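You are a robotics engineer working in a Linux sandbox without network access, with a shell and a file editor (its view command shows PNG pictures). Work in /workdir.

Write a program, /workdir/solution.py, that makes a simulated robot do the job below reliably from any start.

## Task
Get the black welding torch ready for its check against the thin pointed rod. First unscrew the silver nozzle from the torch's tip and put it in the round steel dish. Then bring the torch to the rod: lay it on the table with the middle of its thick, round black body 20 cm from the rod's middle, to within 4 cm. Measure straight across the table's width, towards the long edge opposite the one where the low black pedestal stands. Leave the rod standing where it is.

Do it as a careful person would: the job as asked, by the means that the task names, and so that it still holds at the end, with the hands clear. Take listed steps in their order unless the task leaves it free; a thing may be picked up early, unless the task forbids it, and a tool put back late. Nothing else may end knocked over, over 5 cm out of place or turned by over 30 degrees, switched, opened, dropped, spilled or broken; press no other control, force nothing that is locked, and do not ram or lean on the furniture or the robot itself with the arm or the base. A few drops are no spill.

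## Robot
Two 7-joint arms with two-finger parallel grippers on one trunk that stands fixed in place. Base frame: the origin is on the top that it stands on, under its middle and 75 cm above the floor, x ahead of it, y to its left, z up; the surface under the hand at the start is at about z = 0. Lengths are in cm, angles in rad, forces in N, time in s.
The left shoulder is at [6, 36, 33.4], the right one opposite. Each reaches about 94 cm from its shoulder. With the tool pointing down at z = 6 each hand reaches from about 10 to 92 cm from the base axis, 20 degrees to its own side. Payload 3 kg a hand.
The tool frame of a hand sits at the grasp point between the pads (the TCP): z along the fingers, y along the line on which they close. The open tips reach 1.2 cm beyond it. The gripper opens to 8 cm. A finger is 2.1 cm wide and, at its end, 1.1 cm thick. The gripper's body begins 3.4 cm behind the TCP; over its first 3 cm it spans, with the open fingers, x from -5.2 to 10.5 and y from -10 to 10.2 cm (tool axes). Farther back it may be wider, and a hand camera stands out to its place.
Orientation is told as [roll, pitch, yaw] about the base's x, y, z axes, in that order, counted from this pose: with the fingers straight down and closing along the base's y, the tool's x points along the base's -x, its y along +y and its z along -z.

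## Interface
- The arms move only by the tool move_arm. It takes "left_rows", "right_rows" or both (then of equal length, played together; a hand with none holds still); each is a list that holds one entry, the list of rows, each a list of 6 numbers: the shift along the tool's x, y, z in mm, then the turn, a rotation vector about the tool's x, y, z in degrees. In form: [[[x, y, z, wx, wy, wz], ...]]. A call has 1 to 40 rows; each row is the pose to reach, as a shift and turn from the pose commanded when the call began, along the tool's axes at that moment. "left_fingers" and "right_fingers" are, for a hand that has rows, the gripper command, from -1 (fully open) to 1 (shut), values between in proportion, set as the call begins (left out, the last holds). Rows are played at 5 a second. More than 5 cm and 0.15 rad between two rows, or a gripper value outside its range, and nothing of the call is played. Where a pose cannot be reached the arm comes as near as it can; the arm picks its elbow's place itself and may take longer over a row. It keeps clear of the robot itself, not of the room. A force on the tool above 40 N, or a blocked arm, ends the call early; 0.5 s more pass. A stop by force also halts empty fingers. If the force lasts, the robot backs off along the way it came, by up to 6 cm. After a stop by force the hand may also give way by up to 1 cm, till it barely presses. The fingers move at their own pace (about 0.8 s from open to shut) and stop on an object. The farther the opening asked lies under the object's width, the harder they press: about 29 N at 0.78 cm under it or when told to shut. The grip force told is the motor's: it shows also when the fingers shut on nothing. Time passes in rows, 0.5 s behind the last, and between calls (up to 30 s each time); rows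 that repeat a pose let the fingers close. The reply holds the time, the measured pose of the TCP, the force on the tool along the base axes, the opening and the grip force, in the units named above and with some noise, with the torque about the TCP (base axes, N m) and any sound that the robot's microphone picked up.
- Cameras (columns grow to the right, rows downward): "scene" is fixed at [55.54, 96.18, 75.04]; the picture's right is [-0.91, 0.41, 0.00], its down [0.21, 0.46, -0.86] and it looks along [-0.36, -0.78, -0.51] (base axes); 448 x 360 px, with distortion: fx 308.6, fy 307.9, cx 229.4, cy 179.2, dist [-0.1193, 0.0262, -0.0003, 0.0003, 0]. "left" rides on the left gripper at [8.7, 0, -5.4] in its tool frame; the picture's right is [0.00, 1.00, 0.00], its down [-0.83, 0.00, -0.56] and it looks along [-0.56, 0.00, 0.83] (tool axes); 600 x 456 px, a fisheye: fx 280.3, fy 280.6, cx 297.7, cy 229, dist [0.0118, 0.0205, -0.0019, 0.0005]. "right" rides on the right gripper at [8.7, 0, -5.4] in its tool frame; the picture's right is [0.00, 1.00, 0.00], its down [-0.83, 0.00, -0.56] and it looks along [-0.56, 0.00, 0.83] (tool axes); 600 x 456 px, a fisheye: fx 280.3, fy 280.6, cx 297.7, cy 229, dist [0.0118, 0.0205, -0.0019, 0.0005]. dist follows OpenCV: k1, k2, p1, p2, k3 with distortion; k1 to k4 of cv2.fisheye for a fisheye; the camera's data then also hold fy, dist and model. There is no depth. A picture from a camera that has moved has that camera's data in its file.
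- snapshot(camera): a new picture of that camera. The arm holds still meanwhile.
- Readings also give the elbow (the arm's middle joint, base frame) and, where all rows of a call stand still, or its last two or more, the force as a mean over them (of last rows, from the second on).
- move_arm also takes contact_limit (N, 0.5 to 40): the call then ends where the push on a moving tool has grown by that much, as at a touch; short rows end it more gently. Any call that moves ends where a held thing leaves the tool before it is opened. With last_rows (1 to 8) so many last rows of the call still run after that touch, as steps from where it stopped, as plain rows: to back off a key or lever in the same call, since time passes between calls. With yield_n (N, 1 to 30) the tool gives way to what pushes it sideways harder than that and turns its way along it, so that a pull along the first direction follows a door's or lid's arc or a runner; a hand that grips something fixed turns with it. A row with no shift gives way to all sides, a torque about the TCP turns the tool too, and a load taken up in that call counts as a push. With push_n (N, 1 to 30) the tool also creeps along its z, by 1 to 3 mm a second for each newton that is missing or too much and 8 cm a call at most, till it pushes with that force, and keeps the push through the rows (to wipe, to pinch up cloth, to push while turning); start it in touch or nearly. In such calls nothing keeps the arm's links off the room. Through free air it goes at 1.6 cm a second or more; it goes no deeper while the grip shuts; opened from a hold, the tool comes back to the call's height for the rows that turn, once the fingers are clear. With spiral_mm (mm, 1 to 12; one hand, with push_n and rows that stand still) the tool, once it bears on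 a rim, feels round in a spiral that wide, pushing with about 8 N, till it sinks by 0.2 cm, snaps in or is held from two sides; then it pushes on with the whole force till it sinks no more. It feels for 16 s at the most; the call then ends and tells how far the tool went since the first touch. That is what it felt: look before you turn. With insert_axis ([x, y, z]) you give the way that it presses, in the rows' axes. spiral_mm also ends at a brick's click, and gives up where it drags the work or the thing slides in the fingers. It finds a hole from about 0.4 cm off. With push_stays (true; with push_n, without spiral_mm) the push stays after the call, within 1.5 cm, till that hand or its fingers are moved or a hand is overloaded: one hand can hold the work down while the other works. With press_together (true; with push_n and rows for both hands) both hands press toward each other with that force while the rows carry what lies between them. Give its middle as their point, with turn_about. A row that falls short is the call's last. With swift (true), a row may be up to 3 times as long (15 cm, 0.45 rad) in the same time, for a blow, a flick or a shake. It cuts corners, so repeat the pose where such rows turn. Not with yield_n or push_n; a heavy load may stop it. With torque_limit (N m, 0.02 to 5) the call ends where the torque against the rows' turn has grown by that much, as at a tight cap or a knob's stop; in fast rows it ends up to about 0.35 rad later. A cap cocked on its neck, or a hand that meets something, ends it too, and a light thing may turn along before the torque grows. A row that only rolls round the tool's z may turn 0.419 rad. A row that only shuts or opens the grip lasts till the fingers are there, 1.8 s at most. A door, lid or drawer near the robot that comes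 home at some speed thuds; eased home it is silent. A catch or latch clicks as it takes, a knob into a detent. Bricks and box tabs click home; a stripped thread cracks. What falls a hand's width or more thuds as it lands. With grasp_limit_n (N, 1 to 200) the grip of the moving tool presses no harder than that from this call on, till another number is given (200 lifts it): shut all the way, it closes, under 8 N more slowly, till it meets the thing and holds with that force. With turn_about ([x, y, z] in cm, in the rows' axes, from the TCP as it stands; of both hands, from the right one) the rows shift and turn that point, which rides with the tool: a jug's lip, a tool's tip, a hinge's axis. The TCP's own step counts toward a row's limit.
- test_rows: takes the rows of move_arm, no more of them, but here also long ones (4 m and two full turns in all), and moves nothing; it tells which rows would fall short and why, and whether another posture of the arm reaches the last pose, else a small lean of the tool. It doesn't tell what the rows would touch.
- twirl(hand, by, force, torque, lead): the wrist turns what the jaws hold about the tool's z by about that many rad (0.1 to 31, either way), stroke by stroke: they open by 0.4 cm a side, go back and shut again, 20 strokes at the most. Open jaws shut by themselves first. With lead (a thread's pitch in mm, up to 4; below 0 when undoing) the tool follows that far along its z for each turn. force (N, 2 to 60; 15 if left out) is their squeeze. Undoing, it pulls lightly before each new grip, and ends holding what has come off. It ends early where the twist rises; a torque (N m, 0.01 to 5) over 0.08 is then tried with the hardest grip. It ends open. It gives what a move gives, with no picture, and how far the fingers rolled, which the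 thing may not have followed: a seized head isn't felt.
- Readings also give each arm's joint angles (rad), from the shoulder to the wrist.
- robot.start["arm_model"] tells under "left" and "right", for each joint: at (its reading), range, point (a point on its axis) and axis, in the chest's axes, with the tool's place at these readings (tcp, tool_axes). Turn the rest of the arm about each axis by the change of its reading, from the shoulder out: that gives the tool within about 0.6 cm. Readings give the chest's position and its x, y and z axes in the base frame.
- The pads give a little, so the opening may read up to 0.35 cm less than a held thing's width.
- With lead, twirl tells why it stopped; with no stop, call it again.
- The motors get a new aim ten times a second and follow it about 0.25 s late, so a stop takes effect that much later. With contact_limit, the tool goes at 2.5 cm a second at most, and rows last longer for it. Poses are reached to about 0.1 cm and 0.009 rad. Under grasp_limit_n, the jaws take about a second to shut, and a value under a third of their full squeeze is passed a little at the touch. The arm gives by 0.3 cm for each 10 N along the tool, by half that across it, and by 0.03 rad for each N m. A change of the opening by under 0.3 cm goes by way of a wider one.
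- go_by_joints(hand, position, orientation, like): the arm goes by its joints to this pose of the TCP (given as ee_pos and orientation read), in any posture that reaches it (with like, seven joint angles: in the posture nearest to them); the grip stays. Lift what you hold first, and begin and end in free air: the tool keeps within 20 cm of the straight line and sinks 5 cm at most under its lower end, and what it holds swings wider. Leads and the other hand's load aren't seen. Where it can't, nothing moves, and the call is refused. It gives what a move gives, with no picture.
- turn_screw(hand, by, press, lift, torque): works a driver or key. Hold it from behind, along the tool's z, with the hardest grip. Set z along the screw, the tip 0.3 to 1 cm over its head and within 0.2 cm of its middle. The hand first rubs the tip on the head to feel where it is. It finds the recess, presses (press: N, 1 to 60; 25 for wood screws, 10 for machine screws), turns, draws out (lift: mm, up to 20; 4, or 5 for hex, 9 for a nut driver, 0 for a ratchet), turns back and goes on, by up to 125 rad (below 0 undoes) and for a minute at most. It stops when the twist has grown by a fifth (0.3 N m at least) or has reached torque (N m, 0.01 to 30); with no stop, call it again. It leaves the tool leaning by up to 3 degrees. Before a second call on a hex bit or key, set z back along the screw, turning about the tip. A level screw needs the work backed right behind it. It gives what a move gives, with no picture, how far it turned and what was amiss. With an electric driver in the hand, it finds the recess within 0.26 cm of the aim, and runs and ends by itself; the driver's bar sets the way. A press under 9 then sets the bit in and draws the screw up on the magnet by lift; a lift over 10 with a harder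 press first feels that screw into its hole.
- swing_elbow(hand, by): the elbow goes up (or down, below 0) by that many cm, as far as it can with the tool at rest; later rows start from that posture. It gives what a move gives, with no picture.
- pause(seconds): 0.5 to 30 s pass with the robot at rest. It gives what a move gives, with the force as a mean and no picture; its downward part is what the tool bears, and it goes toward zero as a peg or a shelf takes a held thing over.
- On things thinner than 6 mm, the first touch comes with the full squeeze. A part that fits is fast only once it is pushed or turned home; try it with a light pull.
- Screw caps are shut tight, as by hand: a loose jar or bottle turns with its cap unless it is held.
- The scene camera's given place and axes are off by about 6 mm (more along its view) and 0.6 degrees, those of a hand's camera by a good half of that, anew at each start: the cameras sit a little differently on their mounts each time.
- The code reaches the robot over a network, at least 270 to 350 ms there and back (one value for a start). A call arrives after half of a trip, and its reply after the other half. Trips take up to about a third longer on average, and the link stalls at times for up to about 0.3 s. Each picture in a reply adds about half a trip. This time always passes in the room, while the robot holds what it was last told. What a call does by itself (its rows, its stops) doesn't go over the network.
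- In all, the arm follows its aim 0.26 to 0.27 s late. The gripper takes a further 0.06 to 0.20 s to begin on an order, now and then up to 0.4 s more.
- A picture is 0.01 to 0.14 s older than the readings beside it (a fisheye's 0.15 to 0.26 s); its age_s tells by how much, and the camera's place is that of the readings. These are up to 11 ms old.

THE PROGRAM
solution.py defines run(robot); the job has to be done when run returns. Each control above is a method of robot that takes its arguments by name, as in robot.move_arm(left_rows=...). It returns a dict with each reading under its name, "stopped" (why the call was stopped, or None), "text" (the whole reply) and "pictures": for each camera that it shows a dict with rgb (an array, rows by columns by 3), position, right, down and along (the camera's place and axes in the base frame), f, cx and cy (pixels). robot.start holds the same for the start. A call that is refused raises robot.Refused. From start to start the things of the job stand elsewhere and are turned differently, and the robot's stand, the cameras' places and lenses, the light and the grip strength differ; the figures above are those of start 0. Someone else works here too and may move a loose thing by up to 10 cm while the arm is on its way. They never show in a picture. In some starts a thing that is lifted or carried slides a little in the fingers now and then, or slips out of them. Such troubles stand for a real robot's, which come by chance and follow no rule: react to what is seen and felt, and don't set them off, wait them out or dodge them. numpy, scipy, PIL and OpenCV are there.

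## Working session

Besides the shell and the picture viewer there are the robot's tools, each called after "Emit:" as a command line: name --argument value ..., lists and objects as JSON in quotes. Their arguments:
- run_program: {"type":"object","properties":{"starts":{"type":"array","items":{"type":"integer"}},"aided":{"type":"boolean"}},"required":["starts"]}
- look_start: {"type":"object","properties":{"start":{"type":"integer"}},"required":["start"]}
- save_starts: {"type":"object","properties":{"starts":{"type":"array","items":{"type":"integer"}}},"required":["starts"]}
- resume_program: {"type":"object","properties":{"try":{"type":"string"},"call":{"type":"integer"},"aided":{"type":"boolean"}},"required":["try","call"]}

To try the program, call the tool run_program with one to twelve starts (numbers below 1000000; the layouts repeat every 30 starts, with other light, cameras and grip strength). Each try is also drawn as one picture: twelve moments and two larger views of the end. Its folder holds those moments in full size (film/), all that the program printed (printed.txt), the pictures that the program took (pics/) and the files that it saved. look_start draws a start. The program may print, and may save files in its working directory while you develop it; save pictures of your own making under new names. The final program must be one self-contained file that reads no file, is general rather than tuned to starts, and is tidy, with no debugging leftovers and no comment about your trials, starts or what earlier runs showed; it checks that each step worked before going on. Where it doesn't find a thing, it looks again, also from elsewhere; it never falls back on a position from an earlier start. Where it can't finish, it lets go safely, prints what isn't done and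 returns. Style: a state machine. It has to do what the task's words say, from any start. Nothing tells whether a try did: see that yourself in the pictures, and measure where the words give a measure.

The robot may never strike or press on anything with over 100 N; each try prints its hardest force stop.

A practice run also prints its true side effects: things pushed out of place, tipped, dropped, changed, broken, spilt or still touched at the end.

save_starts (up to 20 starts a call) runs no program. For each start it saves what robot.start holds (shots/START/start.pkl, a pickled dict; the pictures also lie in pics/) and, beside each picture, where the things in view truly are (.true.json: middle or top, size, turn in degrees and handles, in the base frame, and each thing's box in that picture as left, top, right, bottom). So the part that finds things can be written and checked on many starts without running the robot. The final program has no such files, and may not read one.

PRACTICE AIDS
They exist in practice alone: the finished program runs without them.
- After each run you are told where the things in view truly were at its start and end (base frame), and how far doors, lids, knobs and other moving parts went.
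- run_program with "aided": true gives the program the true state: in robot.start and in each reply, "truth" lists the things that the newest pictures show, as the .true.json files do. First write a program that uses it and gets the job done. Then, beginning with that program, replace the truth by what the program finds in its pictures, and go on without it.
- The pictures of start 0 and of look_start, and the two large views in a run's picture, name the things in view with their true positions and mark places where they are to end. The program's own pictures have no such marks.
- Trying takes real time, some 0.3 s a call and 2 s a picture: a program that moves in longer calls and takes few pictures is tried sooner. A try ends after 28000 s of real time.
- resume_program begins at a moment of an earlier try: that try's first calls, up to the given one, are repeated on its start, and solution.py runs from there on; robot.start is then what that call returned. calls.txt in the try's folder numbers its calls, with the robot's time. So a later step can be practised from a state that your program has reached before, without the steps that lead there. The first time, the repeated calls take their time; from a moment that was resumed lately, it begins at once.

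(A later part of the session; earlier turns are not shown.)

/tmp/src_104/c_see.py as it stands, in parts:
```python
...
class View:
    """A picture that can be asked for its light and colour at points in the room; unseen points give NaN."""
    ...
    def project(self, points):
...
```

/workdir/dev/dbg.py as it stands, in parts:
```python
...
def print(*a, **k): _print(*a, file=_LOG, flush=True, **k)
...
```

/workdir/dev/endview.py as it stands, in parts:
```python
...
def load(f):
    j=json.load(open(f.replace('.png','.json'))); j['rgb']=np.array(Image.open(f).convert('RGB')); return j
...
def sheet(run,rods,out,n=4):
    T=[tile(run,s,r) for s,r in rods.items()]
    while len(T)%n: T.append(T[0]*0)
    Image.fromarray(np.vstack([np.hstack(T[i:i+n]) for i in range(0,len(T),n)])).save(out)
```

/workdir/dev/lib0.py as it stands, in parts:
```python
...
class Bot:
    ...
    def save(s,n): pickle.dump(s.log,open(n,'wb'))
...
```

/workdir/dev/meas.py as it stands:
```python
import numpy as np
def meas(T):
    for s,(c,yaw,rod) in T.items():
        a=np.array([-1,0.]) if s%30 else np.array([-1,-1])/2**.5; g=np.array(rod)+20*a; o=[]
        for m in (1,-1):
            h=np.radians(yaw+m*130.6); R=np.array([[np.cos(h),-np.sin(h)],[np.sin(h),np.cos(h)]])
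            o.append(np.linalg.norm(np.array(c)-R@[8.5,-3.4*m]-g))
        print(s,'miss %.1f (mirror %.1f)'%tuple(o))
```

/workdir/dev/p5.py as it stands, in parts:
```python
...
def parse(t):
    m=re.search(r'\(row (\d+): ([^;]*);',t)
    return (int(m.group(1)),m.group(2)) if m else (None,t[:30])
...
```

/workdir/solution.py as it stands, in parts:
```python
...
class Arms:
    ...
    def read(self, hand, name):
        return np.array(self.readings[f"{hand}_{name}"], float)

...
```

Emit:
run_program --starts '[834,835,836,837,838,839,840,841,842,843,844,845]'

```text
start 834: the program ran to its end; ended at 350 s after 149 calls; force stops 0; side effects: none; picture: runs/116_start834/film.png
truly, at the start (base frame, cm): welding torch middle [51.9, -21.4, 3.9], turned -19.0 degrees; gas nozzle middle [47.4, -5.9, 1.1], turned -19.0 degrees; steel parts dish middle [41.7, 41.3, 2.1], turned 141.0 degrees; welding table top top [30.0, 15.0, 0.0], turned -90.0 degrees; thin pointed rod middle [44.2, 11.0, 6.9], turned -78.0 degrees; contact tip middle [40.0, 39.3, 1.7], turned -114.0 degrees
truly, at the end (base frame, cm): welding torch middle [24.2, 1.2, 3.8], turned 160.0 degrees; gas nozzle middle [43.6, 39.0, 2.4], turned -45.0 degrees; steel parts dish middle [41.7, 41.3, 2.1], turned 141.0 degrees; welding table top top [30.0, 15.0, 0.0], turned -90.0 degrees; thin pointed rod middle [44.2, 11.0, 6.9], turned -78.0 degrees; contact tip middle [41.1, 40.6, 1.7], turned -119.0 degrees; contact tip middle [40.0, 39.3, 1.7], turned -114.0 degrees; contact tip middle [42.2, 41.9, 1.7], turned -124.0 degrees; contact tip middle [43.2, 43.3, 1.7], turned -129.0 degrees

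start 835: the program ran to its end; ended at 373 s after 155 calls; force stops 0; side effects: none; picture: runs/116_start835/film.png
truly, at the start (base frame, cm): welding torch middle [51.9, -26.4, 3.9], turned -19.0 degrees; gas nozzle middle [47.4, -10.9, 1.1], turned -19.0 degrees; steel parts dish middle [56.0, 44.9, 2.1], turned 119.0 degrees; welding table top top [30.0, 10.0, 0.0], turned -90.0 degrees; thin pointed rod middle [47.7, 5.0, 6.9], turned -78.0 degrees
truly, at the end (base frame, cm): welding torch middle [31.3, 13.9, 3.8], turned -46.0 degrees; gas nozzle middle [57.4, 42.3, 2.4], turned -65.0 degrees; steel parts dish middle [56.0, 44.9, 2.1], turned 119.0 degrees; welding table top top [30.0, 10.0, 0.0], turned -90.0 degrees; thin pointed rod middle [47.7, 5.0, 6.9], turned -78.0 degrees

start 836: the program ran to its end; ended at 348 s after 145 calls; force stops 0; side effects: none; picture: runs/116_start836/film.png
truly, at the start (base frame, cm): welding torch middle [51.9, -26.4, 3.9], turned -19.0 degrees; gas nozzle middle [47.4, -10.9, 1.1], turned -19.0 degrees; steel parts dish middle [49.2, 33.1, 2.1], turned 77.0 degrees; welding table top top [30.0, 10.0, 0.0], turned -90.0 degrees; contact tip middle [51.6, 32.5, 1.7], turned 167.0 degrees; contact tip middle [50.0, 32.9, 1.7], turned 172.0 degrees; contact tip middle [48.3, 33.3, 1.7], turned 177.0 degrees; contact tip middle [46.7, 33.7, 1.7], turned -178.0 degrees; thin pointed rod middle [28.8, 6.1, 6.9], turned -78.0 degrees
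truly, at the end (base frame, cm): welding torch middle [11.6, -2.9, 3.8], turned 170.0 degrees; gas nozzle middle [48.7, 30.2, 2.4], turned -105.0 degrees; steel parts dish middle [49.2, 33.1, 2.1], turned 77.0 degrees; welding table top top [30.0, 10.0, 0.0], turned -90.0 degrees; thin pointed rod middle [28.8, 6.1, 6.9], turned -78.0 degrees; contact tip middle [46.7, 33.7, 1.7], turned -178.0 degrees; contact tip middle [48.3, 33.3, 1.7], turned 177.0 degrees; contact tip middle [50.0, 32.9, 1.7], turned 172.0 degrees; contact tip middle [51.6, 32.5, 1.7], turned 167.0 degrees

start 837: the program ran to its end; ended at 387 s after 171 calls; force stops 0; side effects: none; picture: runs/116_start837/film.png
truly, at the start (base frame, cm): welding torch middle [51.9, -31.4, 3.9], turned -19.0 degrees; gas nozzle middle [47.4, -15.9, 1.1], turned -19.0 degrees; steel parts dish middle [42.5, 14.2, 2.1], turned 13.0 degrees; welding table top top [30.0, 5.0, 0.0], turned -90.0 degrees; contact tip middle [43.1, 11.8, 1.7], turned 103.0 degrees; contact tip middle [42.7, 13.4, 1.7], turned 108.0 degrees; contact tip middle [42.3, 15.1, 1.7], turned 113.0 degrees; contact tip middle [41.9, 16.7, 1.7], turned 118.0 degrees; thin pointed rod middle [35.4, -7.8, 6.9], turned -78.0 degrees
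truly, at the end (base frame, cm): welding torch middle [21.6, 0.0, 3.8], turned -58.0 degrees; gas nozzle middle [45.6, 15.9, 2.4], turned 10.0 degrees; steel parts dish middle [42.5, 14.2, 2.1], turned 14.0 degrees; welding table top top [30.0, 5.0, 0.0], turned -90.0 degrees; thin pointed rod middle [35.4, -7.8, 6.9], turned -78.0 degrees; contact tip middle [43.1, 11.8, 1.7], turned 104.0 degrees; contact tip middle [42.7, 13.4, 1.7], turned 109.0 degrees; contact tip middle [42.3, 15.1, 1.7], turned 114.0 degrees; contact tip middle [41.9, 16.7, 1.7], turned 119.0 degrees

start 838: the program ran to its end; ended at 332 s after 144 calls; force stops 0; side effects: none; picture: runs/116_start838/film.png
truly, at the start (base frame, cm): welding torch middle [51.9, -21.4, 3.9], turned -19.0 degrees; gas nozzle middle [47.4, -5.9, 1.1], turned -19.0 degrees; steel parts dish middle [59.0, 38.2, 2.1], turned -2.0 degrees; welding table top top [30.0, 15.0, 0.0], turned -90.0 degrees; contact tip middle [58.9, 35.7, 1.7], turned 88.0 degrees; contact tip middle [59.0, 37.4, 1.7], turned 93.0 degrees; contact tip middle [59.0, 39.1, 1.7], turned 98.0 degrees; contact tip middle [59.1, 40.8, 1.7], turned 103.0 degrees
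truly, at the end (base frame, cm): welding torch middle [13.9, 2.7, 3.8], turned -176.0 degrees; gas nozzle middle [62.3, 38.1, 2.4], turned -5.0 degrees; steel parts dish middle [59.0, 38.2, 2.1], turned -2.0 degrees; welding table top top [30.0, 15.0, 0.0], turned -90.0 degrees; thin pointed rod middle [29.8, 11.4, 6.9], turned -78.0 degrees; contact tip middle [59.0, 39.1, 1.7], turned 98.0 degrees; contact tip middle [59.0, 37.4, 1.7], turned 93.0 degrees; contact tip middle [59.1, 40.8, 1.7], turned 103.0 degrees; contact tip middle [58.9, 35.7, 1.7], turned 88.0 degrees

start 839: the program ran to its end; ended at 338 s after 147 calls; force stops 0; side effects: none; picture: runs/116_start839/film.png
truly, at the start (base frame, cm): welding torch middle [46.9, -21.4, 3.9], turned -19.0 degrees; gas nozzle middle [42.4, -5.9, 1.1], turned -19.0 degrees; steel parts dish middle [40.5, 42.1, 2.1], turned -137.0 degrees; welding table top top [25.0, 15.0, 0.0], turned -90.0 degrees; contact tip middle [42.3, 40.2, 1.7], turned -32.0 degrees; contact tip middle [41.1, 41.4, 1.7], turned -37.0 degrees; contact tip middle [40.0, 42.7, 1.7], turned -42.0 degrees; contact tip middle [38.8, 43.9, 1.7], turned -47.0 degrees; thin pointed rod middle [24.9, 12.1, 6.9], turned -78.0 degrees
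truly, at the end (base frame, cm): welding torch middle [11.6, 5.3, 3.2], turned -148.0 degrees; gas nozzle middle [42.5, 44.3, 2.4], turned 44.0 degrees; steel parts dish middle [40.5, 42.1, 2.1], turned -137.0 degrees; welding table top top [25.0, 15.0, 0.0], turned -90.0 degrees; thin pointed rod middle [24.9, 12.1, 6.9], turned -78.0 degrees; contact tip middle [42.3, 40.2, 1.7], turned -32.0 degrees; contact tip middle [41.1, 41.4, 1.7], turned -37.0 degrees; contact tip middle [40.0, 42.7, 1.7], turned -42.0 degrees; contact tip middle [38.8, 43.9, 1.7], turned -47.0 degrees

start 840: the program ran to its end; ended at 349 s after 148 calls; force stops 0; side effects: none; picture: runs/116_start840/film.png
truly, at the start (base frame, cm): welding torch middle [48.3, -3.2, 3.9], turned 26.0 degrees; gas nozzle middle [34.1, 4.6, 1.1], turned 26.0 degrees; steel parts dish middle [20.8, 23.2, 2.1], turned 100.0 degrees; welding table top top [7.1, 7.1, 0.0], turned -45.0 degrees
truly, at the end (base frame, cm): welding torch middle [-7.2, -12.9, 3.8], turned 34.0 degrees; gas nozzle middle [20.0, 20.2, 2.4], turned -90.0 degrees; steel parts dish middle [20.8, 23.1, 2.1], turned 100.0 degrees; welding table top top [7.1, 7.1, 0.0], turned -45.0 degrees; thin pointed rod middle [15.5, -5.9, 6.9], turned -33.0 degrees

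start 841: the program ran to its end; ended at 397 s after 162 calls; force stops 0; side effects: none; picture: runs/116_start841/film.png
truly, at the start (base frame, cm): welding torch middle [51.9, -21.4, 3.9], turned -19.0 degrees; gas nozzle middle [47.4, -5.9, 1.1], turned -19.0 degrees; steel parts dish middle [48.1, 40.1, 2.1], turned -72.0 degrees; welding table top top [30.0, 15.0, 0.0], turned -90.0 degrees; thin pointed rod middle [34.0, 7.8, 6.9], turned -78.0 degrees; contact tip middle [45.7, 39.3, 1.7], turned 18.0 degrees; contact tip middle [47.3, 39.8, 1.7], turned 23.0 degrees; contact tip middle [49.0, 40.4, 1.7], turned 28.0 degrees; contact tip middle [50.6, 40.9, 1.7], turned 33.0 degrees
truly, at the end (base frame, cm): welding torch middle [16.2, -0.6, 3.8], turned 176.0 degrees; gas nozzle middle [48.9, 37.3, 2.4], turned -75.0 degrees; steel parts dish middle [48.1, 40.1, 2.1], turned -72.0 degrees; welding table top top [30.0, 15.0, 0.0], turned -90.0 degrees; thin pointed rod middle [34.0, 7.8, 6.9], turned -78.0 degrees; contact tip middle [45.7, 39.3, 1.7], turned 18.0 degrees; contact tip middle [47.3, 39.8, 1.7], turned 23.0 degrees; contact tip middle [49.0, 40.4, 1.7], turned 28.0 degrees; contact tip middle [50.6, 40.9, 1.7], turned 33.0 degrees

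start 842: the program ran to its end; ended at 386 s after 166 calls; force stops 1, the hardest at 40 N; side effects: none; picture: runs/116_start842/film.png
truly, at the start (base frame, cm): welding torch middle [51.9, -26.4, 3.9], turned -19.0 degrees; gas nozzle middle [47.4, -10.9, 1.1], turned -19.0 degrees; steel parts dish middle [49.1, 41.7, 2.1], turned 82.0 degrees; welding table top top [30.0, 10.0, 0.0], turned -90.0 degrees; thin pointed rod middle [33.1, -3.0, 6.9], turned -78.0 degrees; contact tip middle [51.6, 41.4, 1.7], turned 172.0 degrees; contact tip middle [49.9, 41.6, 1.7], turned 177.0 degrees; contact tip middle [48.2, 41.8, 1.7], turned -178.0 degrees; contact tip middle [46.5, 42.1, 1.7], turned -173.0 degrees
truly, at the end (base frame, cm): welding torch middle [20.1, 4.8, 3.8], turned -56.0 degrees; gas nozzle middle [48.8, 38.8, 2.4], turned 80.0 degrees; steel parts dish middle [49.1, 41.7, 2.1], turned 82.0 degrees; welding table top top [30.0, 10.0, 0.0], turned -90.0 degrees; thin pointed rod middle [33.1, -3.0, 6.9], turned -78.0 degrees; contact tip middle [46.5, 42.1, 1.7], turned -173.0 degrees; contact tip middle [48.2, 41.8, 1.7], turned -178.0 degrees

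start 843: the program ran to its end; ended at 351 s after 151 calls; force stops 0; side effects: none; picture: runs/116_start843/film.png
truly, at the start (base frame, cm): welding torch middle [51.9, -26.4, 3.9], turned -19.0 degrees; gas nozzle middle [47.4, -10.9, 1.1], turned -19.0 degrees; steel parts dish middle [57.5, 9.4, 2.1], turned -112.0 degrees; welding table top top [30.0, 10.0, 0.0], turned -90.0 degrees; contact tip middle [55.2, 10.3, 1.7], turned -22.0 degrees; contact tip middle [56.8, 9.7, 1.7], turned -17.0 degrees; contact tip middle [58.3, 9.1, 1.7], turned -12.0 degrees; contact tip middle [59.9, 8.4, 1.7], turned -7.0 degrees; thin pointed rod middle [30.4, -13.8, 6.9], turned -78.0 degrees
truly, at the end (base frame, cm): welding torch middle [19.2, -10.0, 3.8], turned -86.0 degrees; gas nozzle middle [58.9, 11.9, 2.4], turned -110.0 degrees; steel parts dish middle [57.5, 9.4, 2.1], turned -112.0 degrees; welding table top top [30.0, 10.0, 0.0], turned -90.0 degrees; thin pointed rod middle [30.4, -13.8, 6.9], turned -78.0 degrees; contact tip middle [55.2, 10.3, 1.7], turned -22.0 degrees

start 844: the program ran to its end; ended at 314 s after 136 calls; force stops 0; side effects: none; picture: runs/116_start844/film.png
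truly, at the start (base frame, cm): welding torch middle [51.9, -26.4, 3.9], turned -19.0 degrees; gas nozzle middle [47.4, -10.9, 1.1], turned -19.0 degrees; steel parts dish middle [28.6, 25.9, 2.1], turned -159.0 degrees; welding table top top [30.0, 10.0, 0.0], turned -90.0 degrees; thin pointed rod middle [31.5, -5.4, 6.9], turned -78.0 degrees
truly, at the end (base frame, cm): welding torch middle [20.1, -1.0, 3.8], turned -76.0 degrees; gas nozzle middle [31.1, 27.7, 2.4], turned -158.0 degrees; steel parts dish middle [28.6, 25.9, 2.1], turned -159.0 degrees; welding table top top [30.0, 10.0, 0.0], turned -90.0 degrees; thin pointed rod middle [31.5, -5.4, 6.9], turned -78.0 degrees; contact tip middle [29.5, 23.4, 1.7], turned -54.0 degrees; contact tip middle [28.9, 25.0, 1.7], turned -59.0 degrees; contact tip middle [28.3, 26.6, 1.7], turned -64.0 degrees; contact tip middle [27.7, 28.2, 1.7], turned -69.0 degrees

start 845: the program ran to its end; ended at 323 s after 140 calls; force stops 0; side effects: none; picture: runs/116_start845/film.png
truly, at the start (base frame, cm): welding torch middle [51.9, -21.4, 3.9], turned -19.0 degrees; gas nozzle middle [47.4, -5.9, 1.1], turned -19.0 degrees; steel parts dish middle [57.5, 8.6, 2.1], turned -80.0 degrees; welding table top top [30.0, 15.0, 0.0], turned -90.0 degrees; contact tip middle [60.1, 9.1, 1.7], turned 25.0 degrees; contact tip middle [58.4, 8.8, 1.7], turned 20.0 degrees; contact tip middle [56.7, 8.5, 1.7], turned 15.0 degrees; contact tip middle [55.0, 8.2, 1.7], turned 10.0 degrees; thin pointed rod middle [29.7, 2.1, 6.9], turned -78.0 degrees
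truly, at the end (base frame, cm): welding torch middle [11.6, -7.3, 3.8], turned 158.0 degrees; gas nozzle middle [58.3, 5.9, 2.4], turned -80.0 degrees; steel parts dish middle [57.5, 8.6, 2.1], turned -80.0 degrees; welding table top top [30.0, 15.0, 0.0], turned -90.0 degrees; thin pointed rod middle [29.7, 2.1, 6.9], turned -78.0 degrees
```

```bash
cd /workdir && cmp solution.py bak/final_116.py && python3 - <<'EOF'
exec(open('dev/meas.py').read()); exec(open('dev/endview.py').read())
T={834:((24.2,1.2),160,(44.2,11)),835:((31.3,13.9),-46,(47.7,5)),836:((11.6,-2.9),170,(28.8,6.1)),837:((21.6,0),-58,(35.4,-7.8)),838:((13.9,2.7),-176,(29.8,11.4)),839:((11.6,5.3),-148,(24.9,12.1)),840:((-7.2,-12.9),34,(15.5,-5.9)),841:((16.2,-.6),176,(34,7.8)),842:((20.1,4.8),-56,(33.1,-3)),843:((19.2,-10),-86,(30.4,-13.8)),844:((20.1,-1),-76,(31.5,-5.4)),845:((11.6,-7.3),158,(29.7,2.1))}
meas(T); sheet('116',{s:v[2] for s,v in T.items()},'v/e116.png')
EOF
cat runs/116_start842/printed.txt; head -3 runs/116_start842/calls.txt; awk '{printf "%s:%s:%s ", $1,$2,substr($4,1,4)}' runs/116_start842/calls.txt | cut -c1-2400
```

```text
834 miss 0.7 (mirror 17.9)
835 miss 1.0 (mirror 17.5)
836 miss 1.4 (mirror 17.1)
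837 miss 0.8 (mirror 18.1)
838 miss 0.6 (mirror 17.6)
839 miss 1.1 (mirror 18.0)
840 miss 2.0 (mirror 19.4)
841 miss 0.5 (mirror 16.9)
842 miss 1.6 (mirror 18.8)
843 miss 0.4 (mirror 17.7)
844 miss 1.1 (mirror 18.1)
845 miss 2.4 (mirror 16.8)
1 2.1 s go_by_joints
2 2.4 s snapshot
3 4.4 s go_by_joints
1:2.1:go_b 2:2.4:snap 3:4.4:go_b 4:4.8:snap 5:7.7:go_b 6:8.2:snap 7:11.1:go_b 8:11.5:snap 9:12.1:snap 10:21.0:go_b 11:22.9:move 12:25.8:go_b 13:26.1:snap 14:28.6:move 15:28.9:snap 16:34.0:move 17:36.3:move 18:47.6:test 19:50.5:move 20:56.0:move 21:58.2:move 22:61.0:move 23:62.5:move 24:63.9:move 25:65.4:move 26:67.3:move 27:71.3:go_b 28:73.0:move 29:73.3:snap 30:76.3:move 31:76.7:snap 32:78.5:move 33:81.0:move 34:83.2:move 35:84.3:move 36:86.6:move 37:88.7:move 38:91.2:move 39:93.4:move 40:94.9:move 41:96.5:move 42:98.0:move 43:99.4:move 44:101.1:move 45:103.8:move 46:106.2:move 47:108.5:move 48:110.2:move 49:113.1:move 50:115.6:move 51:117.9:move 52:119.4:move 53:120.9:move 54:122.4:move 55:123.9:move 56:125.4:move 57:128.8:move 58:130.2:move 59:132.7:move 60:135.0:move 61:138.3:move 62:142.7:move 63:145.2:move 64:147.2:move 65:149.9:move 66:152.1:move 67:154.7:move 68:157.0:move 69:159.6:move 70:161.7:move 71:164.2:move 72:166.5:move 73:169.2:move 74:171.5:move 75:174.0:move 76:176.3:move 77:178.8:move 78:180.3:move 79:183.2:move 80:184.7:move 81:187.3:move 82:189.6:move 83:192.2:move 84:193.7:move 85:197.0:move 86:199.5:move 87:201.8:move 88:204.2:move 89:205.7:move 90:209.1:move 91:211.6:move 92:213.8:move 93:216.3:move 94:217.8:move 95:221.3:move 96:223.9:move 97:226.2:move 98:228.7:move 99:230.2:move 100:233.1:move 101:234.6:move 102:236.1:move 103:238.6:move 104:240.8:move 105:243.4:move 106:244.8:move 107:246.3:move 108:247.8:move 109:249.3:move 110:252.4:move 111:253.9:move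 112:256.4:move 113:258.7:move 114:261.3:move 115:262.8:move 116:264.3:move 117:265.8:move 118:267.3:move 119:268.8:move 120:271.3:move 121:273.8:move 122:276.1:move 123:278.6:move 124:280.1:move 125:283.2:move 126:285.7:move 127:288.0:move 128:290.3:move 129:291.8:move 130:293.2:move 131:294.7:move 132:296.2:move 133:297.7:move 134:301.4:move 135:303.3:move 136:307.4:go_b 137:307.8:snap 138:311.4:go_b 139:313.3:move 140:313.6:snap 141:319.1:move 142:321.2:move 143:323.3:move 144:325.1:move 145:325.5:snap 146:327.2:move 147:327.5:snap 148:330.6:go_b 149:330.9:snap 150:334.1:go_b 151:334.4:snap 152:335.0:snap 153:338.3:go_b 154:349.0:test 155:351.7:move 156:359.4:move 157:368.6:move 158:370.1:move 159:371.6:move 160:374.3:move 161:377.6:move 162:378.0:test 163:383.9:move 164:384.3:snap 165:385.0:snap 166:385.5:snap 
```

View /workdir/v/e116.png

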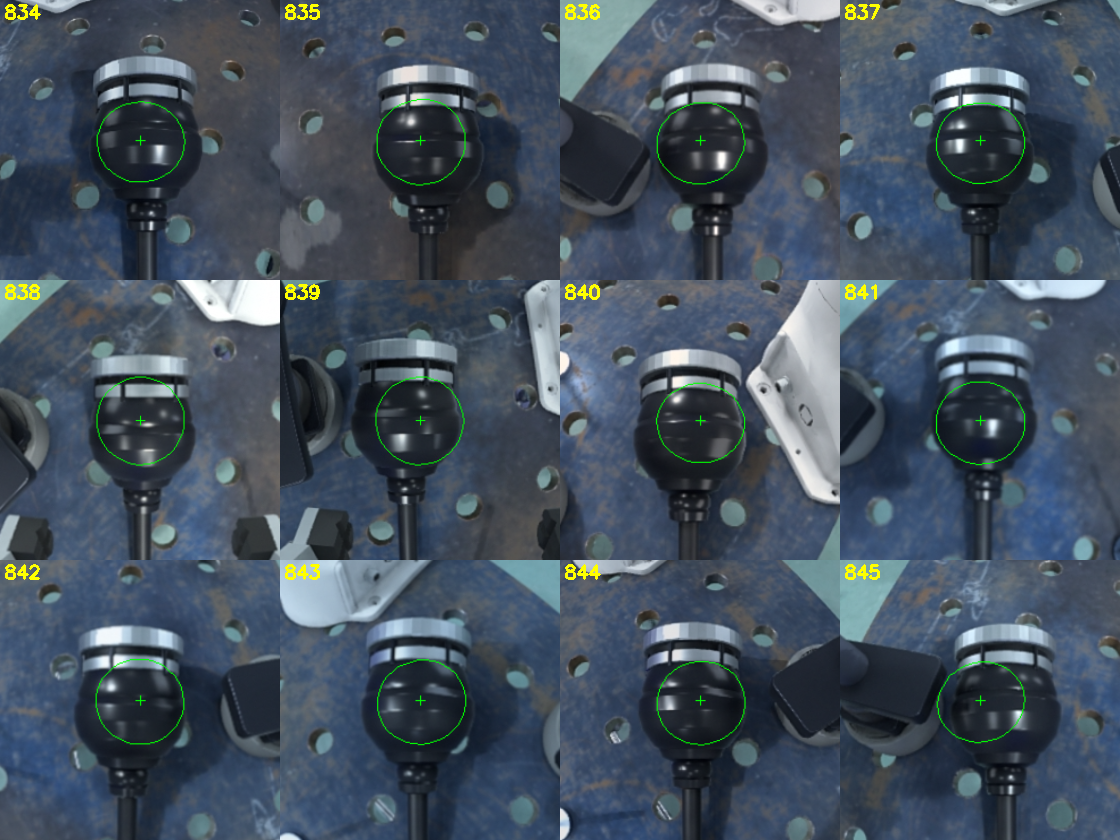

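```bash
cd /workdir && cat > solution.py <<'EOF'
def run(robot):
    s = robot.start
    print(s["stopped"], {k: s[k] for k in ("left_force", "right_force", "left_gripper_width", "left_grip_force")})
EOF
```

```text
(no output)
```

Emit:
resume_program --try "116_start842" --call 61

```text
start 842: the program ran to its end; ended at 133 s after 0 calls; force stops 0; side effects: torch is still touched; torch/cap is still touched; picture: runs/117_start842/film.png
truly, at the start (base frame, cm): welding torch middle [51.9, -26.4, 3.9], turned -19.0 degrees; gas nozzle middle [47.4, -10.9, 1.1], turned -19.0 degrees; steel parts dish middle [49.1, 41.7, 2.1], turned 82.0 degrees; welding table top top [30.0, 10.0, 0.0], turned -90.0 degrees; thin pointed rod middle [33.1, -3.0, 6.9], turned -78.0 degrees; contact tip middle [51.6, 41.4, 1.7], turned 172.0 degrees; contact tip middle [49.9, 41.6, 1.7], turned 177.0 degrees; contact tip middle [48.2, 41.8, 1.7], turned -178.0 degrees; contact tip middle [46.5, 42.1, 1.7], turned -173.0 degrees
truly, at the end (base frame, cm): welding torch middle [51.4, -19.0, 15.0], turned -10.0 degrees; gas nozzle middle [52.9, -20.4, 31.4], turned -158.0 degrees; steel parts dish middle [49.1, 41.7, 2.1], turned 82.0 degrees; welding table top top [30.0, 10.0, 0.0], turned -90.0 degrees; thin pointed rod middle [33.1, -3.0, 6.9], turned -78.0 degrees
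None {'left_force': [1.7, 1.1, -2.7], 'right_force': [-3.3, 4.2, 9.1], 'left_gripper_width': 1.84, 'left_grip_force': 44.0}
```

```bash
cd /workdir && cp bak/final_116.py solution.py && python3 -c "import ast;ast.parse(open('solution.py').read())" && wc -l solution.py
```

```text
1447 solution.py
```

Emit:
run_program --starts '[846,847,848,849,850,851,852,853,854,855,856,857]'

```text
start 846: the program ran to its end; ended at 386 s after 165 calls; force stops 0; side effects: none; picture: runs/118_start846/film.png
truly, at the start (base frame, cm): welding torch middle [51.9, -26.4, 3.9], turned -19.0 degrees; gas nozzle middle [47.4, -10.9, 1.1], turned -19.0 degrees; steel parts dish middle [43.0, 18.5, 2.1], turned 103.0 degrees; welding table top top [30.0, 10.0, 0.0], turned -90.0 degrees; contact tip middle [45.4, 19.1, 1.7], turned -167.0 degrees; contact tip middle [43.8, 18.7, 1.7], turned -162.0 degrees; contact tip middle [42.1, 18.3, 1.7], turned -157.0 degrees; contact tip middle [40.5, 17.9, 1.7], turned -152.0 degrees
truly, at the end (base frame, cm): welding torch middle [12.9, -4.1, 3.8], turned 167.0 degrees; gas nozzle middle [44.6, 14.9, 2.4], turned -76.0 degrees; steel parts dish middle [43.1, 18.3, 2.1], turned 103.0 degrees; welding table top top [30.0, 10.0, 0.0], turned -90.0 degrees; thin pointed rod middle [31.1, 4.1, 6.9], turned -78.0 degrees; contact tip middle [40.6, 17.7, 1.7], turned -152.0 degrees; contact tip middle [42.2, 18.1, 1.7], turned -157.0 degrees; contact tip middle [43.9, 18.5, 1.7], turned -162.0 degrees; contact tip middle [45.5, 18.8, 1.7], turned -167.0 degrees

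start 847: the program ran to its end; ended at 347 s after 153 calls; force stops 0; side effects: none; picture: runs/118_start847/film.png
truly, at the start (base frame, cm): welding torch middle [51.9, -26.4, 3.9], turned -19.0 degrees; gas nozzle middle [47.4, -10.9, 1.1], turned -19.0 degrees; steel parts dish middle [55.3, 32.3, 2.1], turned 152.0 degrees; welding table top top [30.0, 10.0, 0.0], turned -90.0 degrees; thin pointed rod middle [37.5, 3.0, 6.9], turned -78.0 degrees; contact tip middle [54.1, 30.0, 1.7], turned -103.0 degrees; contact tip middle [54.9, 31.5, 1.7], turned -108.0 degrees; contact tip middle [55.7, 33.0, 1.7], turned -113.0 degrees; contact tip middle [56.5, 34.5, 1.7], turned -118.0 degrees
truly, at the end (base frame, cm): welding torch middle [24.6, 9.5, 3.8], turned -69.0 degrees; gas nozzle middle [58.0, 31.1, 2.4], turned -30.0 degrees; steel parts dish middle [55.3, 32.3, 2.1], turned 152.0 degrees; welding table top top [30.0, 10.0, 0.0], turned -90.0 degrees; thin pointed rod middle [37.5, 3.0, 6.9], turned -78.0 degrees; contact tip middle [55.7, 33.0, 1.7], turned -113.0 degrees; contact tip middle [54.9, 31.5, 1.7], turned -108.0 degrees; contact tip middle [56.5, 34.5, 1.7], turned -118.0 degrees; contact tip middle [54.1, 30.0, 1.7], turned -103.0 degrees

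start 848: the program ran to its end; ended at 323 s after 140 calls; force stops 0; side effects: none; picture: runs/118_start848/film.png
truly, at the start (base frame, cm): welding torch middle [51.9, -21.4, 3.9], turned -19.0 degrees; gas nozzle middle [47.4, -5.9, 1.1], turned -19.0 degrees; steel parts dish middle [42.9, 43.0, 2.1], turned 178.0 degrees; welding table top top [30.0, 15.0, 0.0], turned -90.0 degrees; thin pointed rod middle [31.0, -11.7, 6.9], turned -78.0 degrees; contact tip middle [42.8, 40.4, 1.7], turned -77.0 degrees; contact tip middle [42.9, 42.1, 1.7], turned -82.0 degrees; contact tip middle [42.9, 43.8, 1.7], turned -87.0 degrees; contact tip middle [43.0, 45.5, 1.7], turned -92.0 degrees
truly, at the end (base frame, cm): welding torch middle [19.9, -7.3, 3.8], turned -83.0 degrees; gas nozzle middle [45.8, 43.3, 2.4], turned 0.0 degrees; steel parts dish middle [42.9, 43.0, 2.1], turned 178.0 degrees; welding table top top [30.0, 15.0, 0.0], turned -90.0 degrees; thin pointed rod middle [31.0, -11.7, 6.9], turned -78.0 degrees; contact tip middle [42.8, 40.4, 1.7], turned -77.0 degrees; contact tip middle [42.9, 42.1, 1.7], turned -82.0 degrees; contact tip middle [42.9, 43.8, 1.7], turned -87.0 degrees; contact tip middle [43.0, 45.5, 1.7], turned -92.0 degrees

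start 849: the program ran to its end; ended at 338 s after 152 calls; force stops 0; side effects: none; picture: runs/118_start849/film.png
truly, at the start (base frame, cm): welding torch middle [51.9, -26.4, 3.9], turned -19.0 degrees; gas nozzle middle [47.4, -10.9, 1.1], turned -19.0 degrees; steel parts dish middle [60.2, 2.4, 2.1], turned -84.0 degrees; welding table top top [30.0, 10.0, 0.0], turned -90.0 degrees; contact tip middle [62.8, 2.7, 1.7], turned 21.0 degrees; contact tip middle [61.1, 2.5, 1.7], turned 16.0 degrees; contact tip middle [59.4, 2.3, 1.7], turned 11.0 degrees; contact tip middle [57.7, 2.1, 1.7], turned 6.0 degrees
truly, at the end (base frame, cm): welding torch middle [13.5, 4.9, 3.8], turned -170.0 degrees; gas nozzle middle [60.9, -1.3, 2.4], turned -85.0 degrees; steel parts dish middle [60.1, 2.2, 2.1], turned -83.0 degrees; welding table top top [30.0, 10.0, 0.0], turned -90.0 degrees

start 850: the program ran to its end; ended at 325 s after 139 calls; force stops 0; side effects: none; picture: runs/118_start850/film.png
truly, at the start (base frame, cm): welding torch middle [51.9, -31.4, 3.9], turned -19.0 degrees; gas nozzle middle [47.4, -15.9, 1.1], turned -19.0 degrees; steel parts dish middle [40.3, 37.4, 2.1], turned -74.0 degrees; welding table top top [30.0, 5.0, 0.0], turned -90.0 degrees; thin pointed rod middle [39.9, -1.8, 6.9], turned -78.0 degrees; contact tip middle [42.8, 38.1, 1.7], turned 31.0 degrees; contact tip middle [41.2, 37.6, 1.7], turned 26.0 degrees; contact tip middle [39.5, 37.2, 1.7], turned 21.0 degrees; contact tip middle [37.9, 36.7, 1.7], turned 16.0 degrees
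truly, at the end (base frame, cm): welding torch middle [23.7, 6.5, 3.8], turned -47.0 degrees; gas nozzle middle [39.0, 40.3, 2.4], turned -68.0 degrees; steel parts dish middle [40.3, 37.4, 2.1], turned -74.0 degrees; welding table top top [30.0, 5.0, 0.0], turned -90.0 degrees; thin pointed rod middle [39.9, -1.8, 6.9], turned -78.0 degrees; contact tip middle [37.9, 36.7, 1.7], turned 16.0 degrees; contact tip middle [39.5, 37.2, 1.7], turned 21.0 degrees; contact tip middle [42.8, 38.1, 1.7], turned 31.0 degrees; contact tip middle [41.2, 37.6, 1.7], turned 26.0 degrees

start 851: the program ran to its end; ended at 374 s after 164 calls; force stops 0; side effects: none; picture: runs/118_start851/film.png
truly, at the start (base frame, cm): welding torch middle [51.9, -31.4, 3.9], turned -19.0 degrees; gas nozzle middle [47.4, -15.9, 1.1], turned -19.0 degrees; steel parts dish middle [50.8, 13.8, 2.1], turned -68.0 degrees; welding table top top [30.0, 5.0, 0.0], turned -90.0 degrees; contact tip middle [53.2, 14.8, 1.7], turned 37.0 degrees; contact tip middle [51.6, 14.1, 1.7], turned 32.0 degrees; contact tip middle [50.1, 13.5, 1.7], turned 27.0 degrees; contact tip middle [48.5, 12.8, 1.7], turned 22.0 degrees; thin pointed rod middle [37.6, -1.1, 6.9], turned -78.0 degrees
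truly, at the end (base frame, cm): welding torch middle [22.3, 7.4, 4.6], turned -53.0 degrees; gas nozzle middle [51.9, 11.5, 2.4], turned -70.0 degrees; steel parts dish middle [50.8, 13.8, 2.1], turned -68.0 degrees; welding table top top [30.0, 5.0, 0.0], turned -90.0 degrees; thin pointed rod middle [37.6, -1.1, 6.9], turned -78.0 degrees; contact tip middle [48.5, 12.8, 1.7], turned 22.0 degrees; contact tip middle [50.1, 13.5, 1.7], turned 27.0 degrees; contact tip middle [51.6, 14.1, 1.7], turned 32.0 degrees; contact tip middle [53.2, 14.8, 1.7], turned 37.0 degrees
Trouble: the right arm was stopped: stopped in row 30 (right hand): the held thing left the tool; the commanded pose is now the measured one

start 852: the program ran to its end; ended at 339 s after 143 calls; force stops 0; side effects: none; picture: runs/118_start852/film.png
truly, at the start (base frame, cm): welding torch middle [46.9, -26.4, 3.9], turned -19.0 degrees; gas nozzle middle [42.4, -10.9, 1.1], turned -19.0 degrees; steel parts dish middle [56.0, 31.8, 2.1], turned -65.0 degrees; contact tip middle [53.7, 30.7, 1.7], turned 25.0 degrees; contact tip middle [55.3, 31.5, 1.7], turned 30.0 degrees; contact tip middle [56.8, 32.2, 1.7], turned 35.0 degrees; contact tip middle [58.4, 32.9, 1.7], turned 40.0 degrees
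truly, at the end (base frame, cm): welding torch middle [15.3, -11.0, 4.6], turned -105.0 degrees; gas nozzle middle [58.0, 29.4, 2.4], turned -64.0 degrees; steel parts dish middle [56.0, 31.8, 2.1], turned -65.0 degrees; welding table top top [25.0, 10.0, 0.0], turned -90.0 degrees; thin pointed rod middle [25.8, -13.5, 6.9], turned -78.0 degrees; contact tip middle [53.7, 30.7, 1.7], turned 25.0 degrees; contact tip middle [55.3, 31.5, 1.7], turned 30.0 degrees; contact tip middle [56.8, 32.2, 1.7], turned 35.0 degrees; contact tip middle [58.4, 32.9, 1.7], turned 40.0 degrees

start 853: the program ran to its end; ended at 339 s after 154 calls; force stops 0; side effects: none; picture: runs/118_start853/film.png
truly, at the start (base frame, cm): welding torch middle [51.9, -21.4, 3.9], turned -19.0 degrees; gas nozzle middle [47.4, -5.9, 1.1], turned -19.0 degrees; steel parts dish middle [54.0, 33.3, 2.1], turned -44.0 degrees; welding table top top [30.0, 15.0, 0.0], turned -90.0 degrees; contact tip middle [52.3, 31.5, 1.7], turned 46.0 degrees; contact tip middle [53.5, 32.7, 1.7], turned 51.0 degrees; contact tip middle [54.6, 33.9, 1.7], turned 56.0 degrees; contact tip middle [55.8, 35.2, 1.7], turned 61.0 degrees
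truly, at the end (base frame, cm): welding torch middle [19.4, 15.0, 3.8], turned -139.0 degrees; gas nozzle middle [56.6, 31.5, 2.4], turned -45.0 degrees; steel parts dish middle [54.1, 33.3, 2.1], turned -44.0 degrees; welding table top top [30.0, 15.0, 0.0], turned -90.0 degrees; contact tip middle [52.3, 31.5, 1.7], turned 46.0 degrees; contact tip middle [53.5, 32.7, 1.7], turned 51.0 degrees; contact tip middle [54.7, 33.9, 1.7], turned 56.0 degrees; contact tip middle [55.9, 35.2, 1.7], turned 61.0 degrees

start 854: the program ran to its end; ended at 347 s after 154 calls; force stops 0; side effects: none; picture: runs/118_start854/film.png
truly, at the start (base frame, cm): welding torch middle [51.9, -26.4, 3.9], turned -19.0 degrees; gas nozzle middle [47.4, -10.9, 1.1], turned -19.0 degrees; steel parts dish middle [52.1, 45.6, 2.1], turned 154.0 degrees; welding table top top [30.0, 10.0, 0.0], turned -90.0 degrees; thin pointed rod middle [34.1, -2.2, 6.9], turned -78.0 degrees; contact tip middle [51.0, 43.3, 1.7], turned -101.0 degrees; contact tip middle [51.7, 44.8, 1.7], turned -106.0 degrees; contact tip middle [52.5, 46.3, 1.7], turned -111.0 degrees; contact tip middle [53.2, 47.8, 1.7], turned -116.0 degrees
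truly, at the end (base frame, cm): welding torch middle [20.0, 5.1, 3.8], turned -55.0 degrees; gas nozzle middle [54.9, 44.1, 2.4], turned -25.0 degrees; steel parts dish middle [52.1, 45.6, 2.1], turned 154.0 degrees; welding table top top [30.0, 10.0, 0.0], turned -90.0 degrees; thin pointed rod middle [34.1, -2.2, 6.9], turned -78.0 degrees; contact tip middle [51.0, 43.3, 1.7], turned -101.0 degrees; contact tip middle [51.7, 44.8, 1.7], turned -106.0 degrees; contact tip middle [52.5, 46.3, 1.7], turned -111.0 degrees; contact tip middle [53.2, 47.8, 1.7], turned -116.0 degrees

start 855: the program ran to its end; ended at 321 s after 142 calls; force stops 0; side effects: none; picture: runs/118_start855/film.png
truly, at the start (base frame, cm): welding torch middle [51.9, -21.4, 3.9], turned -19.0 degrees; gas nozzle middle [47.4, -5.9, 1.1], turned -19.0 degrees; steel parts dish middle [55.4, 22.9, 2.1], turned 105.0 degrees; welding table top top [30.0, 15.0, 0.0], turned -90.0 degrees; contact tip middle [57.8, 23.6, 1.7], turned -165.0 degrees; contact tip middle [56.2, 23.1, 1.7], turned -160.0 degrees; contact tip middle [54.5, 22.7, 1.7], turned -155.0 degrees; contact tip middle [52.9, 22.2, 1.7], turned -150.0 degrees; thin pointed rod middle [47.3, 11.8, 6.9], turned -78.0 degrees
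truly, at the end (base frame, cm): welding torch middle [33.0, 18.8, 3.8], turned -58.0 degrees; gas nozzle middle [55.4, 25.6, 2.4], turned -75.0 degrees; steel parts dish middle [55.4, 22.9, 2.1], turned 105.0 degrees; welding table top top [30.0, 15.0, 0.0], turned -90.0 degrees; thin pointed rod middle [47.3, 11.8, 6.9], turned -78.0 degrees; contact tip middle [52.9, 22.2, 1.7], turned -150.0 degrees; contact tip middle [54.5, 22.7, 1.7], turned -155.0 degrees; contact tip middle [56.2, 23.1, 1.7], turned -160.0 degrees; contact tip middle [57.8, 23.6, 1.7], turned -165.0 degrees

start 856: the program ran to its end; ended at 330 s after 145 calls; force stops 0; side effects: none; picture: runs/118_start856/film.png
truly, at the start (base frame, cm): welding torch middle [51.9, -31.4, 3.9], turned -19.0 degrees; gas nozzle middle [47.4, -15.9, 1.1], turned -19.0 degrees; steel parts dish middle [28.5, 28.7, 2.1], turned 125.0 degrees; welding table top top [30.0, 5.0, 0.0], turned -90.0 degrees; thin pointed rod middle [40.2, -8.2, 6.9], turned -78.0 degrees; contact tip middle [29.2, 29.2, 1.7], turned -140.0 degrees; contact tip middle [27.8, 28.2, 1.7], turned -135.0 degrees; contact tip middle [30.6, 30.1, 1.7], turned -145.0 degrees; contact tip middle [26.4, 27.2, 1.7], turned -130.0 degrees
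truly, at the end (base frame, cm): welding torch middle [28.6, -4.3, 3.8], turned -82.0 degrees; gas nozzle middle [28.3, 31.8, 2.4], turned -77.0 degrees; steel parts dish middle [28.5, 28.7, 2.1], turned 125.0 degrees; welding table top top [30.0, 5.0, 0.0], turned -90.0 degrees; thin pointed rod middle [40.2, -8.2, 6.9], turned -78.0 degrees; contact tip middle [26.4, 27.2, 1.7], turned -130.0 degrees; contact tip middle [27.8, 28.2, 1.7], turned -135.0 degrees; contact tip middle [29.2, 29.2, 1.7], turned -140.0 degrees; contact tip middle [30.5, 29.8, 1.7], turned -142.0 degrees

start 857: the program ran to its end; ended at 329 s after 155 calls; force stops 0; side effects: none; picture: runs/118_start857/film.png
truly, at the start (base frame, cm): welding torch middle [51.9, -26.4, 3.9], turned -19.0 degrees; gas nozzle middle [47.4, -10.9, 1.1], turned -19.0 degrees; steel parts dish middle [45.4, 12.5, 2.1], turned -137.0 degrees; welding table top top [30.0, 10.0, 0.0], turned -90.0 degrees; contact tip middle [47.2, 10.6, 1.7], turned -32.0 degrees; contact tip middle [46.0, 11.8, 1.7], turned -37.0 degrees; contact tip middle [44.9, 13.1, 1.7], turned -42.0 degrees; contact tip middle [43.7, 14.3, 1.7], turned -47.0 degrees; thin pointed rod middle [31.6, -4.6, 6.9], turned -78.0 degrees
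truly, at the end (base frame, cm): welding torch middle [18.5, 4.8, 3.8], turned -58.0 degrees; gas nozzle middle [48.4, 13.7, 2.4], turned 15.0 degrees; steel parts dish middle [45.4, 12.5, 2.1], turned -137.0 degrees; welding table top top [30.0, 10.0, 0.0], turned -90.0 degrees; contact tip middle [43.7, 14.3, 1.7], turned -47.0 degrees; contact tip middle [44.9, 13.1, 1.7], turned -42.0 degrees; contact tip middle [46.0, 11.8, 1.7], turned -37.0 degrees; contact tip middle [46.8, 10.3, 1.7], turned -30.0 degrees
```

```bash
cd /workdir && cmp solution.py bak/final_116.py && python3 - <<'EOF'
exec(open('dev/meas.py').read()); exec(open('dev/endview.py').read())
T={846:((12.9,-4.1),167,(31.1,4.1)),847:((24.6,9.5),-69,(37.5,3)),848:((19.9,-7.3),-83,(31,-11.7)),849:((13.5,4.9),-170,(28.8,14.4)),850:((23.7,6.5),-47,(39.9,-1.8)),851:((22.3,7.4),-53,(37.6,-1.1)),852:((15.3,-11),-105,(25.8,-13.5)),853:((19.4,15),-139,(32.4,22)),854:((20,5.1),-55,(34.1,-2.2)),855:((33,18.8),-58,(47.3,11.8)),856:((28.6,-4.3),-82,(40.2,-8.2)),857:((18.5,4.8),-58,(31.6,-4.6))}
meas(T); sheet('118',{s:v[2] for s,v in T.items()},'v/e118.png')
EOF
```

```text
846 miss 1.3 (mirror 16.3)
847 miss 0.6 (mirror 17.6)
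848 miss 0.8 (mirror 18.0)
849 miss 1.5 (mirror 18.8)
850 miss 0.6 (mirror 17.1)
851 miss 1.0 (mirror 17.6)
852 miss 1.9 (mirror 17.3)
853 miss 2.6 (mirror 18.7)
854 miss 0.5 (mirror 17.7)
855 miss 0.1 (mirror 17.2)
856 miss 0.3 (mirror 17.5)
857 miss 2.6 (mirror 19.5)
```

View /workdir/v/e118.png

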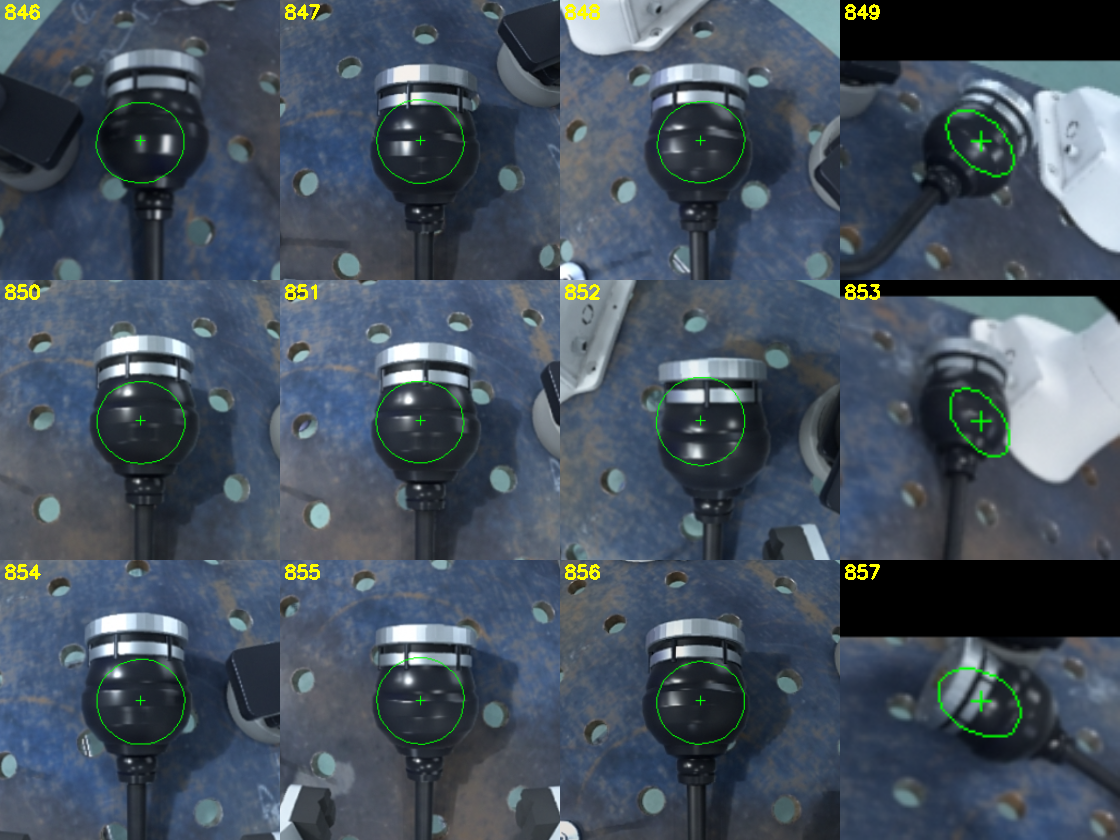

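```bash
cd /workdir && python3 - <<'EOF'
exec(open('dev/endview.py').read())
rows=[]
for s,rod in {849:(28.8,14.4),853:(32.4,22),857:(31.6,-4.6)}.items():
    T=[]
    for cam,k in (('left',-1),('left',-2),('right',-1),('right',-2)):
        f=sorted(glob.glob(f'runs/118_start{s}/pics/*_{cam}.png'))[k]; p=load(f); v=S.View(p); img=p['rgb'].copy()
        u=v.project(np.array([*rod,6.])).astype(int)
        for z in (0,13.7):
            cv2.circle(img,tuple(map(int,v.project(np.array([*rod,z])))),7,(0,255,0),1)
        pad=np.pad(img,((300,300),(300,300),(0,0))); u=np.clip(u,-200,[800,650]); w=70
        t=cv2.resize(pad[u[1]+300-w:u[1]+300+w,u[0]+300-w:u[0]+300+w],(260,260)); cv2.putText(t,f'{s} {cam}',(4,18),0,0.6,(255,255,0),2); T.append(t)
    rows.append(np.hstack(T))
Image.fromarray(np.vstack(rows)).save('v/x.png')
EOF
```

```text
(no output)
```

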